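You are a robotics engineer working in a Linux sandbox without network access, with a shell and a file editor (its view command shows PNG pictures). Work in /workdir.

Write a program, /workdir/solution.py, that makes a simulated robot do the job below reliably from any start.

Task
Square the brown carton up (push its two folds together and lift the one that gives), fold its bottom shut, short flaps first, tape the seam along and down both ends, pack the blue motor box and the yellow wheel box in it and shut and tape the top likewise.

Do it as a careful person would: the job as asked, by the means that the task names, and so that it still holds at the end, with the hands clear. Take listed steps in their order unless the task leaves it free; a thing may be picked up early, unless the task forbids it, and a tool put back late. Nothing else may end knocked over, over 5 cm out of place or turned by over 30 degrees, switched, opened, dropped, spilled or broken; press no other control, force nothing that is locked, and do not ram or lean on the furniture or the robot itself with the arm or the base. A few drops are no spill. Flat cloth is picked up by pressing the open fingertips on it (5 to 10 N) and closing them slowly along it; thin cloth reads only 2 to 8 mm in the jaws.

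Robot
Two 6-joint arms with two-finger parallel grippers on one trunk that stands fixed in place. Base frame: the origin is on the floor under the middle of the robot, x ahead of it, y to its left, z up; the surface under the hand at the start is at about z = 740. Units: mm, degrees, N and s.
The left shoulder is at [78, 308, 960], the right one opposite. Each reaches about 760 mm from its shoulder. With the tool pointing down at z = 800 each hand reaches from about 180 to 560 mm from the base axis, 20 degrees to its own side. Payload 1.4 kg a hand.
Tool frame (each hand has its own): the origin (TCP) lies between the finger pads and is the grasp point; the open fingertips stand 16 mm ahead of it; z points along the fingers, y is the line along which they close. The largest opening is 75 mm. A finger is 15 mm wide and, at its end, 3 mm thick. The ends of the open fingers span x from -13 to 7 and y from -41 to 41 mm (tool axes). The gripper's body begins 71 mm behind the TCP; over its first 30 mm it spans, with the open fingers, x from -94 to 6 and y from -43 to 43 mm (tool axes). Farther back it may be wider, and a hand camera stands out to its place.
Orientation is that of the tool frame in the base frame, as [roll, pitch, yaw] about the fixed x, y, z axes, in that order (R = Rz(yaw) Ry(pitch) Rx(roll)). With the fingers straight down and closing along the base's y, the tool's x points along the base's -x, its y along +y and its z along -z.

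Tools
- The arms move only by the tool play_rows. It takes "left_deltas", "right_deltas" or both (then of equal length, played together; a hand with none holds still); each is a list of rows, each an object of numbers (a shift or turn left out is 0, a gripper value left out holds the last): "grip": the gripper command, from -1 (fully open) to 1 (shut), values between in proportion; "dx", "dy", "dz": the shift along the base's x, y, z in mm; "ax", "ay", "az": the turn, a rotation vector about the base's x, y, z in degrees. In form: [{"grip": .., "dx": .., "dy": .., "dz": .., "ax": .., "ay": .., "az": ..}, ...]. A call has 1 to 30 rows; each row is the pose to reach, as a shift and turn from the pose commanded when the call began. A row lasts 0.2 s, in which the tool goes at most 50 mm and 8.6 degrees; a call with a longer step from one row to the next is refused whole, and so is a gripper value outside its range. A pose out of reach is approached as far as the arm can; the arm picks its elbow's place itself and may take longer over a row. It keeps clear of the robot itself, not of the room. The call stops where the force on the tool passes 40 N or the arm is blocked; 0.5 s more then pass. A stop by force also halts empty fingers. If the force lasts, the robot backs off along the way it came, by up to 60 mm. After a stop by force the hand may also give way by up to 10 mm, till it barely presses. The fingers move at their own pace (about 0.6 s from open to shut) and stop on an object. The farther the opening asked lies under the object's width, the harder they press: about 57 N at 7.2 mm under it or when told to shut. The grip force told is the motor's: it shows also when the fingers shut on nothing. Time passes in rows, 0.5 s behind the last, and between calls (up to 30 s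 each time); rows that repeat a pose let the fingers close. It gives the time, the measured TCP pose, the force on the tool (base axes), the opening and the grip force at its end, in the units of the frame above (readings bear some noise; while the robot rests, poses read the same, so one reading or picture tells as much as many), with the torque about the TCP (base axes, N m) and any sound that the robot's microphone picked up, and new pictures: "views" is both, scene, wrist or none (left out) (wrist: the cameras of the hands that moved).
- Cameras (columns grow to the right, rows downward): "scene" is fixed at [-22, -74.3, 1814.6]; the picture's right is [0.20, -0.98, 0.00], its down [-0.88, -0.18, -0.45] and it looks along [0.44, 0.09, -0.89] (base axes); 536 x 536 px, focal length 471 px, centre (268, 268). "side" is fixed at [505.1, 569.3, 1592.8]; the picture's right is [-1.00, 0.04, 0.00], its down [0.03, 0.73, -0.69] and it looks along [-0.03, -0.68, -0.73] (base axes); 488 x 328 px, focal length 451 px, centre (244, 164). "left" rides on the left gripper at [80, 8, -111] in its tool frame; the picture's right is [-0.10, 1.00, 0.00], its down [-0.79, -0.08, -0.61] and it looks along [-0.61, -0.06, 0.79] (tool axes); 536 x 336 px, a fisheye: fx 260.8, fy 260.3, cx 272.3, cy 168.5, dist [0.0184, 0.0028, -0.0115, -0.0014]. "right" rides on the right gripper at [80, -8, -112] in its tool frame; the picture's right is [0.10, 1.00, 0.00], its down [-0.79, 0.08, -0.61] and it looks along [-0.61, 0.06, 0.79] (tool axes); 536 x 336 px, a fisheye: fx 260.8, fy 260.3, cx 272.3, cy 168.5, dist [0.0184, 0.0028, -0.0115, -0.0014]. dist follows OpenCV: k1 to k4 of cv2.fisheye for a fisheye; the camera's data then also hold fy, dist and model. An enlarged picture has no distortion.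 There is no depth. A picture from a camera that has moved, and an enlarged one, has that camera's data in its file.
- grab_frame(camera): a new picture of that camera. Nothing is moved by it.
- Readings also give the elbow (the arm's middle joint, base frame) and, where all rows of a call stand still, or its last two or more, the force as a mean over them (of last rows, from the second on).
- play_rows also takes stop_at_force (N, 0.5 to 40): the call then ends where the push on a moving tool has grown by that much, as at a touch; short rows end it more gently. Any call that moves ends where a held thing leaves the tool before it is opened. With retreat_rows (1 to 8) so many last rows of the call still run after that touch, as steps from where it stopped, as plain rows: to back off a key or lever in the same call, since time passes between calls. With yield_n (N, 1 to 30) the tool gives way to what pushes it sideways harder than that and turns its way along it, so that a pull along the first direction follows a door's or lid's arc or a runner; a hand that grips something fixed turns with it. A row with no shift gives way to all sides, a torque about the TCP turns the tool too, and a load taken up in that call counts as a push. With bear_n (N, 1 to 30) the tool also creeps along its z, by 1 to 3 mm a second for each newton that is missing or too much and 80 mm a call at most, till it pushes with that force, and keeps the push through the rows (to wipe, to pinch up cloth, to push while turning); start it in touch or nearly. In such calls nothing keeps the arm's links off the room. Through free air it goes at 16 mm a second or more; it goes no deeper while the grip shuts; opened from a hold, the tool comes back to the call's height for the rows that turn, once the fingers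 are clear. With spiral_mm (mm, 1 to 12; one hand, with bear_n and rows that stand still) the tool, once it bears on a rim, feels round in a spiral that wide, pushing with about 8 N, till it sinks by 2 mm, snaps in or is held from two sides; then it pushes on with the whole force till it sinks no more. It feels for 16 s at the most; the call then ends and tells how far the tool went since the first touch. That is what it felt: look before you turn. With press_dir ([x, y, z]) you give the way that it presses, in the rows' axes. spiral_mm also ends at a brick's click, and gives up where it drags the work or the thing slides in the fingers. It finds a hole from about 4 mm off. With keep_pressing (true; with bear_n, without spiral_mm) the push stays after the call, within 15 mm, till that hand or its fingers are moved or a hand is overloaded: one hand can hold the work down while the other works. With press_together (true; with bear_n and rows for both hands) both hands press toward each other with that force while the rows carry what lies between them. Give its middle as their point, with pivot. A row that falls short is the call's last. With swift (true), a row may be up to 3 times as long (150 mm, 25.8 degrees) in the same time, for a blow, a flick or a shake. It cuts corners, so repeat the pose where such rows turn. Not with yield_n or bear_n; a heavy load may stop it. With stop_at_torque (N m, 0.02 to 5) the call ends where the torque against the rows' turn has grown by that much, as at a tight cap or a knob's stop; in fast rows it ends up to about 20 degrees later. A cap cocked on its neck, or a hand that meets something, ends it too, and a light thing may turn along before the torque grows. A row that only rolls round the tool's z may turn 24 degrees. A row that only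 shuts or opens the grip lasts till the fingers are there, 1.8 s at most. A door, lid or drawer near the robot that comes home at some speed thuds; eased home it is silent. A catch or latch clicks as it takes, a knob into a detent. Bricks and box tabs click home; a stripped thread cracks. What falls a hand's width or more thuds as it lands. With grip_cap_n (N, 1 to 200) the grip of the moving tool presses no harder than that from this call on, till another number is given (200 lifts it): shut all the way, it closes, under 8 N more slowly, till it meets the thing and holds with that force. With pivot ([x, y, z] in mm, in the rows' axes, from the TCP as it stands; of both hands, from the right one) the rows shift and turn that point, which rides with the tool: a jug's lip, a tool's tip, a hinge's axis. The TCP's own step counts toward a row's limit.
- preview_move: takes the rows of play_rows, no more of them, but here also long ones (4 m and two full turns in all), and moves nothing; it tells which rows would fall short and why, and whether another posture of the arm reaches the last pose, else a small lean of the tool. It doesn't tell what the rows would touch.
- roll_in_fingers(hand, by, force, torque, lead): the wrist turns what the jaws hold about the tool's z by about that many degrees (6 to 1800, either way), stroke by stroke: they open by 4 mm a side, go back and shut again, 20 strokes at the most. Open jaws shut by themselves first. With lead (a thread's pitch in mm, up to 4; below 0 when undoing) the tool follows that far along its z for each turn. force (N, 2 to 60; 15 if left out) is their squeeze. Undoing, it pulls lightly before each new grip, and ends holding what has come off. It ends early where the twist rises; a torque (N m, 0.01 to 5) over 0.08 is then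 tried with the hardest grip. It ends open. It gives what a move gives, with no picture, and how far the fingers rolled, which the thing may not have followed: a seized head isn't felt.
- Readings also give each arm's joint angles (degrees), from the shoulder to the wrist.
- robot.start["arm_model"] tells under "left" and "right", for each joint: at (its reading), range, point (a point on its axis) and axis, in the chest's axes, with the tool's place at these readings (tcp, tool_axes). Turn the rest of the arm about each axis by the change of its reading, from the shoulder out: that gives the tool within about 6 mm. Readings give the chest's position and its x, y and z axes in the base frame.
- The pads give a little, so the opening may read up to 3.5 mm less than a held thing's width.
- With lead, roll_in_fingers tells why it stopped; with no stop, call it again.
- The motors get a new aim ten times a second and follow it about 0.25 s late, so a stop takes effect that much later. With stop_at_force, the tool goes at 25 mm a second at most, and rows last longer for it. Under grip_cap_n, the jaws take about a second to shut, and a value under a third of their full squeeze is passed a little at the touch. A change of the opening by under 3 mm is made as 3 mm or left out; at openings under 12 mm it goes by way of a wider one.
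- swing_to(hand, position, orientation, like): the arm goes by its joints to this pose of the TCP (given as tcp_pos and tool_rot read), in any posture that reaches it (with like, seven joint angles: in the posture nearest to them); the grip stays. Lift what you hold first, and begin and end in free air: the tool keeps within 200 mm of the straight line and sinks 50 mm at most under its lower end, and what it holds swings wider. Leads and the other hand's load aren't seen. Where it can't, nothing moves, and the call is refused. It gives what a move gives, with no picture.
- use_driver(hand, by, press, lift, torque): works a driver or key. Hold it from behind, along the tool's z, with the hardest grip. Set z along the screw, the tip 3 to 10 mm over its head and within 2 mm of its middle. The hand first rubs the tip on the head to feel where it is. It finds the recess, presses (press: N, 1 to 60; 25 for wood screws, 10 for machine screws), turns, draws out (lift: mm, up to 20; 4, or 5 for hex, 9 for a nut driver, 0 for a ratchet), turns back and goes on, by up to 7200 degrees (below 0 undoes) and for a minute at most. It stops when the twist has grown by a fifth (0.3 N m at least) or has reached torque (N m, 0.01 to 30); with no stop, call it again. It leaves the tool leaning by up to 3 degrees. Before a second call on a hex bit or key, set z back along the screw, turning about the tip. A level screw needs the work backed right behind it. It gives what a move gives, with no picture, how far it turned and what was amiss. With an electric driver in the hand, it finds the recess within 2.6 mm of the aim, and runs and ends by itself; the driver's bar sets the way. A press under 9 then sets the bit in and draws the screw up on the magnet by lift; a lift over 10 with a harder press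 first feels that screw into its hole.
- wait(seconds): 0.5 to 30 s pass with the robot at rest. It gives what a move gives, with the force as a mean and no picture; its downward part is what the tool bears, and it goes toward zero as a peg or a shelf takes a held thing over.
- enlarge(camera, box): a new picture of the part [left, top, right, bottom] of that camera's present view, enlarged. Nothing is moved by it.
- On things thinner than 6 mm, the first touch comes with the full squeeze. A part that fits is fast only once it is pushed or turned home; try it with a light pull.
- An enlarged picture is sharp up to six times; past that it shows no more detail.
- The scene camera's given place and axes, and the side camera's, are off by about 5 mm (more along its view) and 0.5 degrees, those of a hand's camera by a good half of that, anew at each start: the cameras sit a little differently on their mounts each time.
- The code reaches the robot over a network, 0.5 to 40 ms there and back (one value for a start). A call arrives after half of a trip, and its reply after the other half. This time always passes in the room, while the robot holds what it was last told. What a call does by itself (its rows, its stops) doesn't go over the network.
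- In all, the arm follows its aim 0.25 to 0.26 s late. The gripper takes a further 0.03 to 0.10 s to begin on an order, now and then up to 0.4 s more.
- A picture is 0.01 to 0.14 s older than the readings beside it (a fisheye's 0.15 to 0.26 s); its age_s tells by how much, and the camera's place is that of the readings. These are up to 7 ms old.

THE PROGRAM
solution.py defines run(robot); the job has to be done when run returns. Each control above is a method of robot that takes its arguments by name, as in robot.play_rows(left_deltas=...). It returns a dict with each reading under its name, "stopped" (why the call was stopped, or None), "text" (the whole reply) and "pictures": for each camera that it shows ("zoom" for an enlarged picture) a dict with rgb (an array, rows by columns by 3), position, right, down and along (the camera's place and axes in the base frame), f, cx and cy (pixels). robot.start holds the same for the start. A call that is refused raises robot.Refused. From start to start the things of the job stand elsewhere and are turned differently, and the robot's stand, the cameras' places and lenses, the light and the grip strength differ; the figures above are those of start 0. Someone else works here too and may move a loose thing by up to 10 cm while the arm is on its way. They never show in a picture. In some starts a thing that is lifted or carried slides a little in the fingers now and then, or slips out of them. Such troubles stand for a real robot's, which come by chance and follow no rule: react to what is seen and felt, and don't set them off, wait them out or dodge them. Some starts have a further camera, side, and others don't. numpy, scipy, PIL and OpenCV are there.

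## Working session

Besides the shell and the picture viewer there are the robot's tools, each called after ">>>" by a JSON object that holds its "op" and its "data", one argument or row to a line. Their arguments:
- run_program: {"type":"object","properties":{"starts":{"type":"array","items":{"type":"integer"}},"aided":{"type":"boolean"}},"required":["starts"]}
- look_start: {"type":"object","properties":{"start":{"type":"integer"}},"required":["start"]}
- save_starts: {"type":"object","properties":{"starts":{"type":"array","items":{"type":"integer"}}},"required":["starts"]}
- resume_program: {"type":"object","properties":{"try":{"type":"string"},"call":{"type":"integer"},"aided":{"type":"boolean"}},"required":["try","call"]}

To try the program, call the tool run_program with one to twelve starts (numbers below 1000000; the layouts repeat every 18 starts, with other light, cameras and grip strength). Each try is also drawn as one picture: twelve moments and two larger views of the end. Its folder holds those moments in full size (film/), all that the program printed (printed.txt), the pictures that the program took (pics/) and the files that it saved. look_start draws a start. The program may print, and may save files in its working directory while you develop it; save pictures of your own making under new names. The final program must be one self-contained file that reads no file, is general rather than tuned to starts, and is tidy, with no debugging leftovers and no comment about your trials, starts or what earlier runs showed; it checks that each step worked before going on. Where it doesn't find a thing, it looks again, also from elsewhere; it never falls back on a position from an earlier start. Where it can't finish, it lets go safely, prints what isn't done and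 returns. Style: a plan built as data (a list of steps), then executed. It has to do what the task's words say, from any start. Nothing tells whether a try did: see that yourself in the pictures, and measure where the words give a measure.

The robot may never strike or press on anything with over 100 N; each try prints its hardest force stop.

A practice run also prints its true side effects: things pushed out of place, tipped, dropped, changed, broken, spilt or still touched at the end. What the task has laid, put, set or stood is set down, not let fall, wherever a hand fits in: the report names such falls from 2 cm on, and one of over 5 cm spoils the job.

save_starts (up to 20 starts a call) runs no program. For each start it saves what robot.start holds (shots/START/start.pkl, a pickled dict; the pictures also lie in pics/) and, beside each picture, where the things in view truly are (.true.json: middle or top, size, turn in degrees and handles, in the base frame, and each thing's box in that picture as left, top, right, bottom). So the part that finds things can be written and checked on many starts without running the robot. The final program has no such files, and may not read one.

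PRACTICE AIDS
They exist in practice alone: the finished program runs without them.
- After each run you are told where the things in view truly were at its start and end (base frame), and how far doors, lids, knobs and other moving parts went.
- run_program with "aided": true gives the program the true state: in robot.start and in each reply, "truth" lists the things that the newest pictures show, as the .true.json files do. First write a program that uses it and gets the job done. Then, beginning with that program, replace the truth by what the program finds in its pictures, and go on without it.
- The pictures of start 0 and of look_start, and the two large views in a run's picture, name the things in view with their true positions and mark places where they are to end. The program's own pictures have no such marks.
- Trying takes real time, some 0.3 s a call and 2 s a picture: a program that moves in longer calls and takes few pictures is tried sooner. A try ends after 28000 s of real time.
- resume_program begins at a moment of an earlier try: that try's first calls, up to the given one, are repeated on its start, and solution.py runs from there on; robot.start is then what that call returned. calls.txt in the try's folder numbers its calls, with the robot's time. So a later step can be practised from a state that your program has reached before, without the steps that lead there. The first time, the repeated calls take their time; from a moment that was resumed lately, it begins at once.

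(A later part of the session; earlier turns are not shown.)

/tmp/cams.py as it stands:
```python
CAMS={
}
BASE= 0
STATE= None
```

```bash
cd /workdir; wc -l src/*.py; cat dev/mk2.sh; cat dev/head.py
```

```text
   120 src/10_geometry.py
   117 src/20_arm.py
   127 src/30_plan.py
    87 src/40_hands.py
   228 src/50_things.py
   246 src/55_sight.py
   123 src/56_calibration.py
    35 src/58_eyes.py
   324 src/60_strokes.py
   166 src/65_places.py
   648 src/70_job.py
  2221 total
#!/bin/bash
# mk2.sh EXP [RUN CALL]: solution.py = src/*.py + dev/head.py + dev/EXP.py
cd /workdir
python3 - <<Q > /tmp/cams.py
import pickle,json,glob,os
state=None; call=int('0$3'); cams={}
if '$2':
    d=glob.glob('runs/$2_*')[0]; i=int(d.split('start')[1])
    state=[e for e in json.load(open(d+'/state.json')) if e[0]==call][-1][1]
    for c in ('scene','side'):
        for f in sorted(glob.glob(d+f'/pics/*{c}.json'))[:1]+glob.glob(f'shots/{i}/pics/*{c}.json')[:1]:
            cams.setdefault(c,json.load(open(f)))
print('CAMS={')
for c,p in cams.items():
    print(repr(c),':dict(',','.join(f"{k}=np.array({p[k]})" for k in ('position','right','down','along')),f",f={p['f']},cx={p['cx']},cy={p['cy']},hw={(int(2*p['cy']),int(2*p['cx']))}),")
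print('}')
print('BASE=',call); print('STATE=',state)
Q
cat src/*.py /tmp/cams.py dev/head.py > solution.py
if [ -f dev/$1.py ]; then cat dev/$1.py >> solution.py; else echo "def run(robot): Dev(robot).steps($1)" >> solution.py; fi


# ===== dev =====
import json,traceback,time as _t,builtins
from PIL import Image
np.set_printoptions(precision=0,suppress=True,linewidth=170)
def print(*a,**k):
    with open('log.txt','a') as f: builtins.print(*a,**k,file=f)
def shout(*a): print(*a); builtins.print(*a)
def enc(x):
    if isinstance(x,tuple) and hasattr(x,'_fields'): return {'NT':type(x).__name__,'v':[enc(v) for v in x]}
    if isinstance(x,np.ndarray): return {'A':x.tolist()}
    if isinstance(x,dict): return {'D':[[k,enc(v)] for k,v in x.items()]}
    if isinstance(x,tuple): return {'T':[enc(v) for v in x]}
    if isinstance(x,list): return [enc(v) for v in x]
    if isinstance(x,np.generic): return x.item()
    if x is None or isinstance(x,(int,float,str,bool)): return x
    return None
def dec(x):
    if isinstance(x,list): return [dec(v) for v in x]
    if not isinstance(x,dict): return x
    if 'NT' in x: return globals()[x['NT']](*dec(x['v']))
    if 'A' in x: return np.array(x['A'])
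    if 'D' in x: return {k:dec(v) for k,v in x['D']}
    return tuple(dec(x['T']))
def jl(name,x):
    with open(name,'a') as f: f.write(json.dumps(x)+'\n')
class Count:
    def __init__(s,r): s.r=r; s.n=BASE; s.start=r.start; s.Refused=getattr(r,'Refused',Exception); s.T={}; s.all={}; s.tr(r.start)
    def tr(s,r):
        if r.get('pictures') and r.get('truth') is not None:
            T={t['name']:t for t in r['truth']}; s.T.update(T); s.all.update(T); jl('truth.jsonl',[s.n,list(r['pictures']),r['truth']])
    def __getattr__(s,k):
        f=getattr(s.r,k)
        def g(**kw):
            if k=='play_rows': s.T={}
            s.n+=1; r=f(**kw); s.tr(r); return r
        return g
def true_carton(T,prior):
    P=lambda n:vec(*T['brown carton'+n]['centre'])
    ang=[T[k]['now'] for k in('brown carton left wall','brown carton right wall') if k in T] or [180-T[k]['now'] for k in ('brown carton back wall',) if k in T]
    if not ang: return None
    ang=ang[0]; ins=T.get('brown carton inside')
    y=(T.get('brown carton') or ins or {'yaw':prior.yaw})['yaw']; yaw=prior.yaw+wrap(y-prior.yaw,180); a=heading(yaw)
    if isinstance(prior,Sleeve):
        for n,off in (('',0),(' left wall',-120+85*cos(ang)),(' back wall',170*cos(ang)),(' right wall',120+85*cos(ang))):
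            if 'brown carton'+n in T: return Sleeve(P(n)*FLAT+a*off,yaw,ang)
    pairs=[(P(u)+P(v))/2 for u,v in(('',' back wall'),(' left wall',' right wall')) if 'brown carton'+u in T and 'brown carton'+v in T]
    if not pairs and not ins: return None
    c=pairs[0]*FLAT if pairs else vec(*ins['top'][:2],0)
    f=lambda ns:np.mean([T[k]['now'] for k in (f'brown carton {n} {prior.end} flap' for n in ns) if k in T] or [-1])
    return Carton(c,yaw,prior.end,f(('left','right')),f(('front','back')))
def true_thing(T,th):
    if isinstance(th,(Sleeve,Carton)): return true_carton(T,th)
    t=T.get({'red':'red tape gun','blue':'blue motor box','yellow':'yellow wheel box'}[th.paint])
    return t and th._replace(centre=vec(*t['centre'][:2],0),yaw=th.yaw+wrap(t['yaw']-th.yaw,360 if th.paint=='red' else 180))
def angles(T):
    g=lambda *ns:'/'.join('%d'%T[k]['now'] if k in T else '-' for k in('brown carton '+n for n in ns))
    return f"w {g('left wall','right wall')} B {g('left bottom flap','right bottom flap','front bottom flap','back bottom flap')} T {g('left top flap','right top flap','front top flap','back top flap')} t{T.get('brown carton',{}).get('tilt','')}"
HELP=True; TRIES=3
class Eyes(Eyes):
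    def shoot(s,name):
        r=super().shoot(name); jl('shots.jsonl',[s.hands.robot.n,name,enc(r[2])]); return r
class Dev(Job):
    def __init__(s,robot):
        s.r=Count(robot); super().__init__(s.r); s.k=0; s.S=[]; s.loud=True; s.pairs=[]; s.gauge=(0.,0*UP)
        if STATE:
            d=dec(STATE); s.hands.told=d.pop('told'); OFFSETS.update(d.pop('OFFSETS')); s.eyes.__dict__.update(d.pop('eyes_')); s.__dict__.update(d)
    def keep(s,step):
        d={k:v for k,v in s.__dict__.items() if k not in('r','hands','eyes','k','S','loud','pictures')}; d['told']=s.hands.told; d['step']=step
        d['eyes_']=dict(askew=s.eyes.askew,seats=s.eyes.seats); d['OFFSETS']=OFFSETS
        s.S.append((s.r.n,enc(d))); json.dump(s.S,open('state.json','w'))
    def log(s,*a):
        if a[0]!='margins' or s.loud or min(m for m,c in a[1].values())<3: print('  ',*a)
    def said(s,tag,m,quiet=False):
        th=m.thing; tr=true_thing(s.r.all if tag.startswith('seek') else s.r.T,th)
        o=f'  [{s.r.n}] {tag} {th.centre[:2]} {th.yaw:.0f} {[v if isinstance(v,str) else round(v) for v in th[2:]] if th.paint=="card" else ""} seen {m.seen:.2f} share {m.share:.2f}'
        if tr:
            if tag.startswith('seek') and m.good and len(s.pairs)<4:
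                s.pairs.append((tr.centre,th.centre))
                if len(s.pairs)==4:
                    A,B=np.array(s.pairs).transpose(1,0,2); a,b=A-A.mean(0),B-B.mean(0); w=float(atan2(np.cross(a,b)[:,2].sum(),(a*b).sum()))
                    s.gauge=(w,B.mean(0)-turn(UP*w)@A.mean(0)); print('   gauge %.1f'%w,(B-A).mean(0),'res',(B-A@turn(-UP*w)-s.gauge[1])[:,:2].tolist().__repr__()[:0],np.round(B-A@turn(-UP*w)-s.gauge[1])[:,:2].ravel())
            tr=tr._replace(centre=turn(UP*s.gauge[0])@tr.centre+s.gauge[1],yaw=tr.yaw+s.gauge[0])
            e=th.centre-tr.centre; o+=f' ERR {e[:2]} {th.yaw-tr.yaw:.1f}'+(' '+angles(s.r.T) if th.paint=='card' and not quiet else '')
            if size(e)>8 or abs(th.yaw-tr.yaw)>4: o+=' <<<'
        jl('said.jsonl',[s.r.n,tag,enc(m),enc(tr)])
        if not quiet or '<<<' in o or not m.good: print(o)
    def helped(s,what,call,prior,tol=15):
        try: got=call()
        except Trouble as e: got=None; print('   vision trouble',e)
        tr=true_thing(s.r.T,got or prior)
        if tr is None or not HELP:
            if got is None: raise Trouble('vision: '+what)
            return got
        tr=tr._replace(centre=turn(UP*s.gauge[0])@tr.centre+s.gauge[1],yaw=tr.yaw+s.gauge[0])
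        if got is None or size(got.centre-tr.centre)>tol or abs(got.yaw-tr.yaw)>7:
            shout('VISIONFAIL',s.r.n,what); return (got or prior)._replace(centre=tr.centre,yaw=tr.yaw)
        return got
    def inspect(s,*o):
        s.carton=s.helped('inspect',lambda:Job.inspect(s,*o),s.carton); return s.carton
    def spot(s,name,thing,hand): return s.helped('spot '+name,lambda:Job.spot(s,name,thing,hand),thing)
    def st(s,tag,hs=SIDE):
        o=f'  [{s.r.n}] {tag}'
        for h in hs:
            o+=f" |{h[0]} p{s.hands.place(h,0*UP)} e{s.hands.lag(h)} F{np.array(s.hands.read[h+'_contact_force'])} w{s.hands.width(h):.0f}"
        print(o,s.hands.heard)
    def peek(s,sz=500,force=False):
        if not (s.loud or force) or s.carton is None: return
        at=s.carton.centre+UP*840; c=CAMS.get('scene') or s.r.start['pictures'].get('scene')
        d=at-c['position']; z=d@c['along']; px=np.array([c['cx']+c['f']*(d@c['right'])/z,c['cy']+c['f']*(d@c['down'])/z])
        H,W=c.get('hw') or c['rgb'].shape[:2]; hs=min(sz/2*c['f']/z,H/2-1); px=np.clip(px,[hs,hs],[W-hs,H-hs])
        p=s.r.enlarge(camera='scene',box=[int(px[0]-hs),int(px[1]-hs),int(px[0]+hs),int(px[1]+hs)])['pictures']['zoom']
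        s.k+=1; Image.fromarray(p['rgb']).save(f'x{s.k:02d}.png')
        c=true_carton(s.r.T,s.carton)
        print(f'     x{s.k}',*(() if c is None else (c.centre[:2],round(c.yaw),angles(s.r.T))))
    def troubled(s,e):
        print(''.join(traceback.format_tb(e.__traceback__)[-4:]).replace('File "solution.py", ','').replace('~','').replace('^','')[-600:]); shout('TROUBLE in',s.now,':',str(e)[:150]); s.st('now'); s.peek(force=True)
    def steps(s,last,loud=()):
        for k in range(getattr(s,'step',0),last):
            title,f,*a=PLAN[k]; s.keep(k); s.now=k; s.loud=k in loud; print(f'[{s.r.n}] {k} {title} t={s.hands.read.get("t",0):.0f}')
            try:
                if not s.perform(title,lambda s,*a:getattr(s,f.__name__)(*a),*a): shout('GAVE UP in',k); return
            except Exception as e:
                print(traceback.format_exc()[-900:]); shout('CRASH in',k,title,':',repr(e)); s.st('now'); s.peek(force=True); return
        s.keep(last); shout(f'[{s.r.n}] end t={s.hands.read.get("t",0):.0f}')
```

```bash
cd /workdir; cat src/70_job.py
```

```text
# ---------------------------------------------------------------------------------------------- job

REST = {'left': vec(-6, -4, 106, 78, 90, -6), 'right': vec(-38, 0, 104, 76, 90, -38)}


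# What a hand holds: the thing, balls that cover it, the way to set it down again, the way out from there,
# and the jaws' opening for that.
Load = namedtuple('Load', 'thing balls down out opening')


class Body:
    """Knows where the things are, and moves the arms among them."""

    def __init__(self, robot):
        self.hands = Hands(robot)
        self.eyes = Eyes(self.hands)
        self.bench = self.carton = self.gun = None
        self.boxes = {}
        self.loads = {}
        self.rest = dict(REST)
        self.unsure = []

    def room(self, *without):
        things = [self.bench, self.gun, *self.boxes.values()]
        without += tuple(load.thing for load in self.loads.values())
        return TRUNK + self.unsure + [solid for thing in things for solid in (thing.bulk() if thing else ())
                                      if not any(thing is other for other in without)]

    def around(self, hand):
        """All that a hand has to keep clear of on its way."""
        other = OTHER[hand]
        return self.room() + (self.carton.bulk() if self.carton else []) \
            + arm_solids(other, self.hands.q(other), self.hands.width(other))

    def travel(self, goals, least=-3):
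        """Brings the hands through free air to their joint angles, one after the other."""
        hands = self.hands
        goals = {hand: q for hand, q in goals.items() if np.abs(q - hands.q(hand)).max() > 0.3}
        room = self.room() + (self.carton.bulk() if self.carton else [])
        options = []
        for order in (list(goals), list(goals)[::-1]):
            q = {hand: hands.q(hand) for hand in SIDE}
            legs = []
            for hand in order:
                other = arm_solids(OTHER[hand], q[OTHER[hand]], hands.width(OTHER[hand]))
                load = self.loads[hand].balls if hand in self.loads else ()
                legs.append((hand, *route(hand, q[hand], goals[hand], room + other, hands.width(hand), load)))
                q[hand] = goals[hand]
            options.append((min((clear for _, _, clear in legs), default=99), legs))
            if options[-1][0] > 12 or len(goals) < 2:
                break
        clear, legs = max(options, key=lambda option: option[0])
        if clear < 8: self.log('route', round(clear))  #dev
        if clear < least:
            raise Trouble('no free way for the arm')
        for hand, path, _ in legs:
            hands.follow({hand: path[2::2]}, pace=35)

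    def withdraw(self, hands=SIDE):
        self.travel({hand: self.rest[hand] for hand in hands}, least=-60)

    def start(self, strokes, width=None):
        """Sets the jaws and goes to the first station of the strokes."""
        self.log('margins', {hand[0]: (round(s.margin), round(s.cost)) for hand, s in strokes.items()})  #dev
        if tightest(strokes) < -3:
            raise Trouble('the hands cannot reach there')
        if width is not None:
            self.hands.jaws(strokes, width)
        self.travel({hand: stroke.q[0] for hand, stroke in strokes.items()})

    def play(self, strokes, first, last=None, pace=10, rest=0):
        self.hands.follow({hand: stroke.q[first:last] for hand, stroke in strokes.items()}, pace, rest)

    def set_down(self, hand):
        load = self.loads[hand]
        self.travel({hand: load.down[0]}, least=-60)
        self.hands.follow({hand: load.down[1:]}, 8, rest=1)
        self.hands.jaws([hand], load.opening)
        del self.loads[hand]
        self.hands.follow({hand: load.out}, 15)

    def recover(self):
        """After trouble: backs the hands off, sets down what they hold, and looks where the things are now."""
        hands = self.hands
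        if self.bench is None:
            return
        hands.relax(SIDE)
        for hand in SIDE:
            if hands.width(hand) < 8:
                self.loads.pop(hand, None)
            elif hand not in self.loads:
                hands.jaws([hand], min(hands.width(hand) + 10, WIDEST))
            links = chain(hand, hands.q(hand))
            if links.tcp[2] < 980:
                back = moved(hand, hands.q(hand), -25 * links.R[:, 2])
                hands.follow({hand: [back, moved(hand, back, 50 * UP)]})
        for hand in sorted(SIDE, key=lambda hand: hand in self.loads):
            if hand in self.loads:
                self.set_down(hand)
            self.withdraw([hand])
        if self.gun:
            self.gun = self.spot('tape gun', self.gun, 'scene')
            self.boxes = {name: self.spot(name, box, 'scene') for name, box in self.boxes.items()}
            self.inspect()

    def look(self, *names):
        self.hands.wait(0.5)
        return self.eyes.look(*names)

    def peep(self, hand, points, facing=UP):
        """A picture of some points, taken by a hand from a posture that suits."""
        self.travel({hand: viewpoint(hand, self.rest[hand], self.around(hand), points, facing)})
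        return self.look(hand)

    def find(self, name, thing, pictures):
        """Finds a thing anywhere on the table: in the given pictures, or else in new ones, patch by patch."""
        turns = range(-80, 81, 16) if thing.paint == 'card' else range(0, 360 if thing.paint == 'red' else 180, 20)
        patches = [block(self.bench.at(along), self.bench.yaw, 300, 450, 0) for along in (-400, 400, -130, 130)]
        for attempt in range(7):
            match = seek(pictures, self.bench, thing._replace(yaw=self.bench.yaw), turns)
            self.said('seek ' + name, match)  #dev
            if match.good:
                return match.thing
            if match.likely and attempt % 2 == 0:
                points = np.vstack(match.thing.parts())
            elif patches:
                points = outline([patches.pop(0)])
            else:
                break
            hand = min(SIDE, key=lambda hand: radius(hand, points.mean(0)) + 1000 * (hand in self.loads))
            pictures = pictures + self.peep(hand, points)
            self.withdraw([hand])
        raise Trouble(f'the {name} is nowhere to be seen')

    def spot(self, name, thing, camera):
        """Looks for a small thing near its last place, and all over the table if it is not there."""
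        pictures = self.look(camera)
        turns = range(-40, 41, 20) if thing.paint == 'red' else range(-90, 90, 30)
        match = locate(pictures[:1], thing, turns=turns)
        self.said(name, match)  #dev
        return match.thing if match.good else self.find(name, thing, self.look('scene', *SIDE))

    def inspect(self, *others):
        """Looks at the carton from three sides. It is taken to be as last known, or as one of the others."""
        self.withdraw()
        self.pictures = self.look('scene', *SIDE)
        match = choose(self.pictures, [self.carton, *others])
        self.said('carton', match)  #dev
        if not match.good:
            raise Trouble('the carton does not look as it should')
        self.carton = match.thing
        return self.carton

    def approach(self, plan, width):
        """Goes to the start of the strokes that plan gives, and makes sure that the carton is still there."""
        for _ in range(4):
            known = self.carton
            strokes = plan()
            self.start(strokes, width)
            self.said('still', locate(self.look('scene', *SIDE), known), quiet=True)  #dev
            if same_place(locate(self.look('scene', *SIDE), known).thing, known):
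                return strokes
            if same_place(self.inspect(), known):
                self.start(strokes, width)
                return strokes
        raise Trouble('the carton does not stay where it is')


class Job(Body):
    # ---- getting ready

    def find_table(self):
        """Raises the arms, one after the other, till the scene camera sees the leaflet on the table."""
        hands = self.hands
        for hand in ('right', 'left'):
            q = hands.q(hand)
            raised = vec(q[0], -15, 95, 78, 90, q[5])
            aside = vec(-38, -15, 95, 78, 90, -38) if hand == 'right' else raised
            hands.follow({hand: [*np.linspace(q, raised, 4)[1:], *np.linspace(raised, aside, 5)[1:]]}, 35, rest=2)
            scene, left, right = self.look('scene', *SIDE)
            board, likeness = find_board(scene)
            if likeness > 0.2:
                self.bench = find_bench([(scene, 1), (left, 0.5), (right, 0.5)], board)
                self.unsure = [block(self.bench.at(), self.bench.yaw, 1300, 700, 130)]
                return
        raise Trouble('the table with the leaflet is nowhere to be seen')

    def calibrate(self):
        """Shows the leaflet to both hands from many sides, and works out the errors of joints and cameras."""
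        hands, eyes = self.hands, self.eyes
        for count in (9, 10, 11):
            self.withdraw(['left'])
            self.travel({'right': vec(-38, -15, 95, 78, 90, -38)}, least=-60)
            shots = [eyes.shoot('scene')]
            scene = eyes.develop(*shots[0])
            board = find_board(scene)[0]
            self.bench = self.bench._replace(board=board)
            zoom = eyes.zoom(scene, board.spot(vec(-215, 215, -215, 215), vec(-5, -5, 310, 310)))
            master = Print(zoom, board, (np.abs(Print.RIGHT) < 205) & (np.abs(Print.HEIGHT - 150) < 145))
            sightings = []
            for hand in SIDE:
                for q in varied_views(hand, hands.q(hand), self.around(hand), board, count):
                    with contextlib.suppress(Trouble):
                        self.travel({hand: q}, least=15)
                        hands.wait(1)
                        shots.append(eyes.shoot(hand))
                        pixels = master.follow(Print(eyes.develop(*shots[-1]), board))
                        if pixels:
                            sightings.append(Sighting(hand, shots[-1][2][hand][0], shots[-1][1], *pixels))
                self.withdraw([hand])
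            self.log('sightings', [sum(s.hand == hand for s in sightings) for hand in SIDE])  #dev
            if min(sum(sighting.hand == hand for sighting in sightings) for hand in SIDE) >= 6:
                found = adjust(board, zoom.camera, sightings)
                self.log('miss %.2f' % found.miss, *(np.round(v, 1).tolist() for v in (found.scene, *found.offsets.values())))  #dev
                if found.miss < 0.9:
                    OFFSETS.update(found.offsets)
                    eyes.askew, eyes.seats = found.scene, found.seats
                    self.pictures = [eyes.develop(*shot) for shot in shots]
                    return
        raise Trouble("the hands' pictures of the leaflet do not agree")

    def survey(self):
        """Finds the things, and settles where the work is to be done."""
        board = find_board(self.pictures[0])[0]
        self.bench = find_bench([(picture, 0.2 if k else 1) for k, picture in enumerate(self.pictures)], board)
        self.withdraw()
        pictures = self.look('scene', *SIDE) + self.pictures[1:]
        self.carton = self.find('carton', Sleeve(0 * UP, 0, 2), pictures)
        self.boxes = {name: self.find(name, box, pictures) for name, box in BOXES.items()}
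        self.gun, self.gun_home = self.find('tape gun', Gun(0 * UP, 0), pictures), None
        self.unsure = []
        room = TRUNK + self.bench.bulk()
        self.work, self.tape_yaw, self.hold = work_place(room, self.bench)
        standing = squarely(self.work, 'bottom').bulk()
        busy = [block(self.work + UP * TABLE, yaw, 520, 400, 700) for yaw in (45, 135)]
        self.rest = {hand: viewpoint(hand, REST[hand], room + busy, corners(standing[0]), stay=0.06) for hand in SIDE}
        self.choose_packer(room)
        staying = [box for name, box in self.boxes.items() if self.packable(name)]
        self.opening = opening_place(self.room(*self.boxes.values()), self.bench, self.work, self.carton, staying)
        self.log('W', self.work[:2], round(self.tape_yaw), self.hold[0], 'O', self.opening.centre[:2], round(self.opening.yaw), self.packer, self.upright.centre[:2])  #dev

    def choose_packer(self, room):
        """Takes the hand that has the boxes nearer, if there is room on the table for them on its side."""
        spots = free_spots(room + self.gun.bulk(), self.bench)

        def cost(hand):
            needed = work_patches(self.work, squarely(packing_place(room, self.bench, self.work, hand), 'top'))
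            return np.sort(waiting_cost(room, self.bench, needed, hand, spots))[25] \
                + 0.03 * sum(radius(hand, box.centre) for box in self.boxes.values())

        self.log('packer', [round(cost(hand)) for hand in SIDE])  #dev
        self.packer = min(SIDE, key=cost)
        self.upright = squarely(packing_place(room, self.bench, self.work, self.packer), 'top')
        self.packings = {name: packing_grips(room, self.upright, self.packer, box, k == 0)
                         for k, (name, box) in enumerate(self.boxes.items())}

    def needed(self):
        """The patches of table that the work still takes."""
        patches = work_patches(self.work, self.upright)
        if isinstance(self.carton, Sleeve):
            parked = gun_place(self.room(self.gun, *self.boxes.values()), self.bench, self.work, self.gun, self.hold)
            patches += [elbow_room(self.opening)] + [solid for pose in between(self.carton, self.opening)
                                                     + between(self.gun, parked) for solid in pose.bulk()]
        return patches

    def packable(self, name):
        box = self.boxes[name]
        return best_packing(self.room(box), box, self.packings[name]) is not None

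    def clear_boxes(self):
        """Moves the boxes, nearest first, till each is out of the way and can be packed from where it is."""
        needed = self.needed()
        for name in sorted(self.boxes, key=lambda name: radius(self.packer, self.boxes[name].centre)):
            for moves in range(5):
                if self.packable(name) and not in_the_way(self.boxes[name], needed):
                    break
                if moves == 4:
                    raise Trouble(f'found no good place for the {name}')
                self.hop(name, needed)

    def hop(self, name, needed):
        def plan(box):
            return best_hop(self.room(box), self.bench, self.carton, box, needed, self.packer, self.packings[name])

        _, grip, goal = self.take_box(name, plan)
        self.log('hop', name, tuple(grip), goal.centre[:2], round(goal.yaw))  #dev
        lay = grasp_stroke(self.room(), goal, grip).q
        self.loads[grip.hand] = self.loads[grip.hand]._replace(down=lay[:1:-1], out=lay[1::-1])
        self.set_down(grip.hand)
        self.boxes[name] = self.spot(name, goal, grip.hand)
        self.withdraw([grip.hand])

    def take_box(self, name, plan):
        """Picks a box up by the plan that is made for it; its second part is the hold."""
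< truncated lines 295-345 >
... for _ in range(5):
            flat = self.inspect()
            if same_place(flat, self.opening, 22, 4):
                return
            strokes = self.approach(lambda: slide_strokes(self.room(), self.carton, self.opening), 0)
            self.play(strokes, 1, 2)
            last = len(next(iter(strokes.values())).q) - 2
            trims = {hand: 0 * UP for hand in strokes}
            for k in [2, *range(2, last + 1), last, last]:
                hands.follow({hand: moved(hand, s.q[k], trims[hand]) for hand, s in strokes.items()}, 8, rest=2)
                for hand, s in strokes.items():
                    behind = (s.at[k] - hands.place(hand, s.point)) * FLAT
                    trims[hand] = trims[hand] + 0.7 * behind + 0.7 * (hands.lag(hand)[2] - 4.5) * UP
                self.st('slide', strokes)  #dev
            hands.relax(strokes)
            self.play(strokes, -1)
            self.carton = self.opening
        raise Trouble('the flat carton does not slide')

    def square_up(self):
        """Pushes the two folds together, lifts the right one and carries it over till the carton stays square."""
        hands = self.hands
        for height, force in ((10.5, 22), (12.5, 26), (9, 26), (14, 29)):
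            if self.carton.angle < 5:
                self.slide()
            hands.jaws(['left'], 0)
            hands.jaws(['right'], WIDEST)
            strokes = self.approach(lambda: {'left': anvil_stroke(self.room(), self.carton, force),
                                             'right': raise_stroke(self.room(), self.carton, force)}, None)
            self.play(strokes, 1, 3, pace=6, rest=2)
            lift = strokes['right'] if self.carton.angle > 5 else self.break_open(strokes, height)
            if lift:
                self.carry_over(strokes['left'], lift)
            else:
                hands.relax(SIDE)
                self.play(strokes, 0, 1)
            angles = [angle for angle in (92, 2, 15, 30, 45, 60, 76, 104) if angle != self.carton.angle]
            if abs(self.inspect(*(self.carton._replace(angle=angle) for angle in angles)).angle - 90) < 15:
                return
        raise Trouble('the carton does not stay square')

    def break_open(self, strokes, height):
        """Feels for the right fold at a height over the table, and pushes and lifts it against the left hand.
        Gives the right hand's stroke as it fits the fold, or None if it missed that."""
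        hands, along = self.hands, self.carton.along
        anvil, lift = strokes['left'], strokes['right']
        self.st('table')  #dev
        wanted = hands.place('right', PAD_EDGE)[2] + height
        trim = 0 * UP
        for _ in range(16):
            hands.follow({'right': moved('right', lift.q[3], trim)}, 6, rest=2)
            tip = hands.place('right', PAD_EDGE)
            if -dot(hands.lag('right'), along) > 10:
                break
            trim = trim + 5 * along + 0.8 * (wanted - tip[2]) * UP
        else:
            return None
        self.log('h %.1f after %d' % (tip[2] - wanted + height, _))  #dev
        lift = lift._replace(q=moved('right', lift.q, along * dot(tip - lift.at[4], along) + UP * (wanted - TABLE - 11)))
        hands.follow({'left': anvil.q[3:7], 'right': lift.q[4:8]}, 6, rest=2)
        self.log('span', round(dot(hands.place('left', anvil.point) - hands.place('right', PAD_EDGE), along), 1)); self.st('push'); self.peek(force=True)  #dev
        return lift

    def carry_over(self, anvil, lift):
        """The right hand takes the raised fold round its arc, yields where it presses too hard on the wall,
        and holds it there till the creases have set."""
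        hands, along = self.hands, self.carton.along
        angles = [angle for angle, _, _ in RAISING if angle >= self.carton.angle]
        arc = lift.q[-3 - len(angles):-3]
        hands.follow({'left': anvil.q[7], 'right': arc[0]}, 8)
        relief = 0.0
        for angle, q in zip(angles[1:], arc[1:]):
            hands.follow({'right': moved('right', q, relief * UP)}, 8, rest=1)
            relief += max(dot(hands.lag('right'), mix(-along, UP, angle)) - 4, 0)
            if angle == 102:
                hands.follow({'left': anvil.q[8:]})
        self.st('over relief %.0f' % relief); self.peek()  #dev
        hands.wait(10)
        hands.follow({'right': moved('right', lift.q[-3:], relief * UP)}, 12)
        self.carton = self.carton._replace(angle=92)

    def swing(self, plan, goal):
        """Pinches the carton between two finger tips and lifts it, so that it swings round."""
        strokes = self.approach(lambda: plan(self.room(), self.carton, goal), 0)
        self.play(strokes, 1, 4, pace=6, rest=2)
        self.play(strokes, 4, 6, pace=6, rest=8)
        self.st('hanging'); self.peek(force=True)  #dev
        self.play(strokes, 6, -2, pace=6, rest=2)
        self.play(strokes, -2)
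        before, self.carton = self.carton, goal
        if self.inspect(before)[2:] != goal[2:]:
            raise Trouble('the carton did not swing round')

    def stand_up(self):
        if isinstance(self.carton, Sleeve):
            self.swing(stand_strokes, squarely(self.work, 'bottom'))

    def turn_over(self):
        if self.carton.end == 'bottom':
            self.bring(squarely(self.work, 'bottom'), 30)
            self.swing(flip_strokes, self.upright)

    def bring(self, pose, within):
        """Shifts the standing carton to within some distance of a pose, and turns it to that."""
        for _ in range(7):
            here = self.carton
            goal = here._replace(centre=pose.centre, yaw=pose.yaw)
            if same_place(here, goal, within, 5):
                return
            ways = [(couple_strokes, here._replace(yaw=goal.yaw)), (carry_strokes, goal)]
            if size(here.centre - goal.centre) >= within:
                ways = [(carry_strokes, goal._replace(yaw=square_yaw(goal.centre))),
                        (shove_strokes, goal._replace(yaw=here.yaw)),
                        (couple_strokes, here._replace(yaw=square_yaw(here.centre)))]
            plan, goal = next((way for way in ways if tightest(way[0](self.room(), here, way[1])) > 0), ways[0])
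            self.log(plan.__name__)  #dev
            self.play(self.approach(lambda: plan(self.room(), self.carton, goal), 0), 1, pace=7)
            self.carton = goal
            self.inspect()
        raise Trouble('the carton does not come to its place')

    # ---- flaps and tape

    def fold_short(self):
        self.bring(squarely(self.work, self.carton.end), 18)
        strokes = self.approach(lambda: short_strokes(self.room(), self.carton), 40)
        self.play(strokes, 1, len(SHORT_FOLD), pace=8)
        self.st('short'); self.peek()  #dev
        self.hands.wait(10)
        self.play(strokes, len(SHORT_FOLD), pace=15)
        self.carton = self.carton._replace(short=80)
        self.inspect()
        self.log('short', flap_angles(views_of(self.pictures, self.carton, 60), self.carton, 'short').tolist())  #dev

    def fold_long(self):
        self.bring(self.carton._replace(centre=self.work, yaw=self.tape_yaw), 22)
        folded = len(LONG_FOLD)
        if self.carton.end == 'bottom':
            strokes = self.approach(lambda: {hand: long_stroke(self.room(), self.carton, hand) for hand in SIDE}, 0)
            self.play(strokes, 1, folded - 1, pace=8)
        else:
            self.hands.jaws(['left'], 50)
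            self.hands.jaws(['right'], 0)
            strokes = self.approach(lambda: {'left': hold_stroke(self.room(), self.carton),
                                             'right': long_stroke(self.room(), self.carton, 'right', 80)}, None)
            hold = strokes['left'].q
            self.hands.follow({'left': hold[1:4]}, 8)
            self.hands.follow({'left': hold[4:], 'right': strokes['right'].q[1:folded]}, 6)
            self.st('right long'); self.peek()  #dev
            self.hands.follow({'left': hold[2::-1]}, 15)
            strokes['left'] = long_stroke(self.room(), self.carton, 'left', 60)
            self.start({'left': strokes['left']}, 0)
            self.play({'left': strokes['left']}, 1, folded - 1, pace=6)
        self.st('long'); self.peek()  #dev
        self.hands.wait(10)
        self.play(strokes, folded, pace=15)
        self.carton = self.carton._replace(short=90, long=53)
        self.inspect()
        self.log('long', flap_angles(views_of(self.pictures, self.carton, 60), self.carton, 'long').tolist())  #dev

    def look_at_gun(self, plan, width):
        """Goes to the start of the stroke that plan gives for the gun, and plans it anew for what the hand sees."""
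        for _ in range(3):
            self.start({'right': plan()}, width)
            before, self.gun = self.gun, self.spot('tape gun', self.gun, 'right')
            if same_place(self.gun, before, 25, 10):
                self.gun_home = self.gun_home or self.gun
                return {'right': plan()}
        raise Trouble('the tape gun does not stay where it is')

    def drag_gun(self, goal):
        drag = self.look_at_gun(lambda: drag_stroke(self.room(self.gun), self.gun, goal), 50)
        self.play(drag, 0, 3, pace=8, rest=1)
        self.hands.jaws(['right'], 0, grip_cap_n=200)
        self.st('boss', ['right'])  #dev
        self.play(drag, 3, -1, pace=8, rest=1)
        self.hands.jaws(['right'], 50)
        self.play(drag, -1, pace=15)
        self.gun = self.spot('tape gun', goal, 'right')

    def take_gun(self):
        if gun_stroke(self.room(self.gun), self.gun, self.hold).margin < 8:
            self.drag_gun(gun_place(self.room(self.gun), self.bench, self.work, self.gun, self.hold))
        free = self.look_at_gun(lambda: gun_stroke(self.room(self.gun), self.gun, self.hold), 45)['right'].q
        held = gun_stroke(self.room(self.gun), self.gun, self.hold, True).q
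        self.hands.follow({'right': free}, rest=1)
        self.hands.jaws(['right'], 0, grip_cap_n=200)
        if abs(self.hands.width('right') - GUN_WIDTH) > 6:
            raise Trouble("the tape gun's handle is not between the fingers")
        self.loads['right'] = Load(self.gun, self.hold.load, [*held, free[2]], free[1::-1], 45)
        self.eyes.look('right')  #dev
        self.hands.follow({'right': held[1::-1]}, 12)
        self.st('gun', ['right']); self.look('right')  #dev
        self.check_hold('right', 'tape gun', 12)

    def tape(self):
        """The left hand holds the long flaps down while the right one draws the gun over the seam."""
        hands = self.hands
        self.take_gun()
        shut = self.carton._replace(long=90)
        straddle, beside = ({'left': stroke} for stroke in steady_strokes(self.room(), shut))
        self.start(straddle, WIDEST)
        self.play(straddle, 1, 4, pace=8)
        self.carton = shut
        self.st('steady'); self.peek()  #dev
        tape = {'right': tape_stroke(self.room(), shut, self.hold)}
        self.start(tape)
        self.play(tape, 1, 4, pace=6, rest=2)
        self.st('far wall'); self.eyes.look('right'); self.peek()  #dev
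        self.play(tape, 4, len(TAPE_FAR), pace=6)
        self.st('lid'); self.peek()  #dev
        self.play(straddle, 4)
        hands.jaws(['left'], 0)
        self.play(beside, 0, 3)
        self.st('beside'); self.peek()  #dev
        self.play(tape, len(TAPE_FAR), -len(TAPE_CUT), pace=6)
        self.st('near wall'); self.peek()  #dev
        self.play(tape, -len(TAPE_CUT), pace=6)
        self.st('cut'); self.peek()  #dev
        self.play(beside, 3)
        self.withdraw(['left'])
        self.eyes.look('right')  #dev
        self.set_down('right')
        self.gun = self.spot('tape gun', self.gun, 'right')
        self.inspect(self.carton._replace(long=53))
        self.log('long', flap_angles(views_of(self.pictures, self.carton, 60), self.carton, 'long').tolist(), hands.heard)  #dev
        hands.heard = ''
        for hand, end in SIDE.items(): self.peep(hand, outline([block(self.carton.lid + end * 124 * self.carton.along - 30 * UP, self.carton.yaw, 1, 100, 0)]), end * self.carton.along); self.log('tapepic', hand, self.r.n); self.withdraw()  #dev

    def pack(self, name):
        first = len(self.boxes) == len(BOXES)
        self.bring(self.upright, 18)

        def plan(box):
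            room = self.room(box)
            return best_packing(room + self.carton.bulk(), box, packing_grips(room, self.carton, self.packer, box, first))

        width = self.boxes[name].lengths[1]
        _, grip, _, stroke = self.take_box(name, plan)
        self.log('pack', name, tuple(grip))  #dev
        pack = {grip.hand: stroke}
        self.start(pack)
        self.check_hold(grip.hand, name, 35)
        self.play(pack, 1, 6)
        self.st('down', [grip.hand])  #dev
        self.hands.jaws([grip.hand], width + 10)
        del self.loads[grip.hand], self.boxes[name]
        if first:
            self.play(pack, 6, 7)
            self.hands.jaws([grip.hand], 0)
        self.play(pack, 6 + first)
        self.said('in ' + name, locate(self.look(grip.hand), BOXES[name]._replace(centre=self.carton.at(14, 55 if first else -14, 8 - TABLE), yaw=self.carton.yaw)))  #dev
        self.inspect()

    def return_gun(self):
        self.drag_gun(self.gun_home)
        self.withdraw()

    def perform(self, title, step, *details):
        """Does a step of the plan, with new tries after trouble, and tells whether it is done."""
        troubles = (Trouble, self.hands.robot.Refused)
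        for _ in range(TRIES):
            try:
                step(self, *details)
                return True
            except troubles as trouble:
                print(f'Could not {title}: {trouble}.')
                self.troubled(trouble)  #dev
            with contextlib.suppress(*troubles):
                self.recover()
        return False


TRIES = 4
PLAN = [
    ('find the table', Job.find_table),
    ('calibrate the arms and cameras', Job.calibrate),
    ('find the things', Job.survey),
    ('clear the work place', Job.clear_boxes),
    ('bring the flat carton within reach', Job.slide),
    ('square the carton up', Job.square_up),
    ('stand it with its bottom up', Job.stand_up),
    ('fold the short bottom flaps', Job.fold_short),
    ('fold the long bottom flaps', Job.fold_long),
    ('tape the bottom', Job.tape),
    ('turn the carton over', Job.turn_over),
    ('pack the blue motor box', Job.pack, 'blue motor box'),
    ('pack the yellow wheel box', Job.pack, 'yellow wheel box'),
    ('fold the short top flaps', Job.fold_short),
    ('fold the long top flaps', Job.fold_long),
    ('tape the top', Job.tape),
    ('put the tape gun back', Job.return_gun),
]


def run(robot):
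    job = Job(robot)
    for k, step in enumerate(PLAN):
        if not job.perform(*step):
            print('Not done: ' + '; '.join(title for title, *_ in PLAN[k:]) + '.')
            return
    print('The carton is packed, shut and taped.')
```

```bash
cd /workdir; sed -n 290,348p src/70_job.py; cat src/40_hands.py
```

```text
        self.boxes[name] = self.spot(name, goal, grip.hand)
        self.withdraw([grip.hand])

    def take_box(self, name, plan):
        """Picks a box up by the plan that is made for it; its second part is the hold."""
        for _ in range(6):
            box = self.boxes[name]
            chosen = plan(box)
            if chosen is None:
                self.nudge(name)
                continue
            grip = chosen[1]
            self.withdraw([OTHER[grip.hand]])
            self.start({grip.hand: grasp_stroke(self.room(box), box, grip)}, WIDEST)
            self.boxes[name] = seen = self.spot(name, box, grip.hand)
            if same_place(seen, box, 25, 12):
                break
        else:
            raise Trouble(f'the {name} cannot be grasped')
        grasp = {grip.hand: grasp_stroke(self.room(seen), seen, grip)}
        self.play(grasp, 0, 3, rest=1)
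        self.hands.jaws([grip.hand], 0, grip_cap_n=25)
        if abs(self.hands.width(grip.hand) - seen.lengths[1]) > 12:
            raise Trouble(f'the {name} is not between the fingers')
        q = grasp[grip.hand].q
        self.loads[grip.hand] = Load(seen, grip.load(seen), q[:1:-1], q[1::-1], WIDEST)
        self.play(grasp, 3)
        self.st('lifted', [grip.hand])  #dev
        self.check_hold(grip.hand, name, 35)
        return chosen

    def check_hold(self, hand, name, least):
        if self.hands.width(hand) < least:
            raise Trouble(f'the {name} slipped out of the fingers')

    def nudge(self, name):
        """Turns a box that lies too far and too much across for the jaws."""
        def plan(hand):
            return nudge_stroke(self.room(self.boxes[name]), self.boxes[name], hand)

        hand = min(SIDE, key=lambda hand: plan(hand)[0].cost)
        self.withdraw([OTHER[hand]])
        self.start({hand: plan(hand)[0]}, 0)
        self.boxes[name] = self.spot(name, self.boxes[name], hand)
        stroke, turned = plan(hand)
        self.log('nudge', name, hand, turned.centre[:2], round(turned.yaw))  #dev
        self.start({hand: stroke})
        self.play({hand: stroke}, 1, pace=6)
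        self.boxes[name] = self.spot(name, turned, hand)

    # ---- from the flat carton to a standing one

    def slide(self):
        """Slides the flat carton to where both hands reach its folds."""
        hands = self.hands
        for _ in range(5):
            flat = self.inspect()
            if same_place(flat, self.opening, 22, 4):
                return
# -------------------------------------------------------------------------------------------- hands

class Trouble(Exception):
    """A step did not go as it should."""


class Hands:
    """Plays joint paths as rows, and keeps the readings and the commanded poses. These two are the motors'
    own; the methods take and give true angles and places."""

    def __init__(self, robot):
        self.robot = robot
        self.read = dict(robot.start)
        self.told = {hand: self.reading(hand) for hand in SIDE}
        self.heard = ''
        OFFSETS.update({hand: np.zeros(6) for hand in SIDE})

    def reading(self, hand):
        return (np.array(self.read[hand + '_tcp_pos'], float),
                Rotation.from_euler('xyz', self.read[hand + '_tool_rot'], degrees=True).as_matrix())

    def angles(self, hand):
        """Where the joints are."""
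        return joints(hand, *self.reading(hand))[0] + OFFSETS[hand]

    def q(self, hand):
        """Where the joints are told to be."""
        return joints(hand, *self.told[hand])[0] + OFFSETS[hand]

    def place(self, hand, point):
        links = chain(hand, self.angles(hand))
        return links.tcp + links.R @ point

    def lag(self, hand):
        return self.reading(hand)[0] - self.told[hand][0]

    def width(self, hand):
        return self.read[hand + '_width']

    def note(self, reply):
        self.read.update(reply)
        self.heard += ''.join(line for line in reply['text'].split('\n') if line.startswith('heard'))

    def wait(self, seconds):
        self.note(self.robot.wait(seconds=seconds))

    def send(self, rows, grip=None, **options):
        """Plays lists of tool poses, one pose a row."""
        for first in range(0, len(next(iter(rows.values()))), 30):
            call = {}
            for hand, poses in rows.items():
                tcp, R = self.told[hand]
                call[hand + '_deltas'] = [
                    dict(zip(('dx', 'dy', 'dz', 'ax', 'ay', 'az'), map(float, [*(p - tcp), *turn_between(R, Q)])),
                         **({} if grip is None else {'grip': float(grip)})) for p, Q in poses[first:first + 30]]
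            reply = self.robot.play_rows(**call, **options)
            self.note(reply)
            if reply['stopped'] or 'out of reach' in reply['text']:
                print('   STOP', reply['stopped'], [l[:200] for l in reply['text'].split('\n') if 'reach' in l or 'measured' in l])  #dev
                for hand in SIDE if 'measured one' in reply['text'] else rows:
                    self.told[hand] = self.reading(hand)
                raise Trouble(reply['stopped'] or 'a pose was out of reach')
            for hand, poses in rows.items():
                self.told[hand] = poses[first:first + 30][-1]

    def follow(self, paths, pace=10, rest=0):
        """Moves the hands in step through lists of joint angles, by at most pace mm a row."""
        goals = {hand: chain(hand, np.clip(np.reshape(path, (-1, 6)) - OFFSETS[hand], LOWEST + 0.5, HIGHEST - 0.5))
                 for hand, path in paths.items()}
        rows = {hand: [self.told[hand]] for hand in paths}
        for k in range(len(next(iter(goals.values())).tcp)):
            legs = {hand: (*rows[hand][-1], goal.tcp[k] - rows[hand][-1][0],
                           turn_between(rows[hand][-1][1], goal.R[k])) for hand, goal in goals.items()}
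            count = math.ceil(max(max(size(shift) / pace, size(twist) / min(7, 2 + pace / 4), 1e-3)
                                  for _, _, shift, twist in legs.values()))
            for hand, (p, R, shift, twist) in legs.items():
                rows[hand] += [(p + shift * i / count, turn(twist * i / count) @ R) for i in range(1, count + 1)]
        self.send({hand: poses[1:] + poses[-1:] * rest for hand, poses in rows.items()})

    def relax(self, hands):
        """Takes the push off hands, where they are."""
        self.follow({hand: self.angles(hand) for hand in hands}, 20, rest=1)

    def jaws(self, hands, width, **options):
        self.send({hand: [self.told[hand]] * 4 for hand in hands}, 1 - 2 * width / WIDEST, **options)
```

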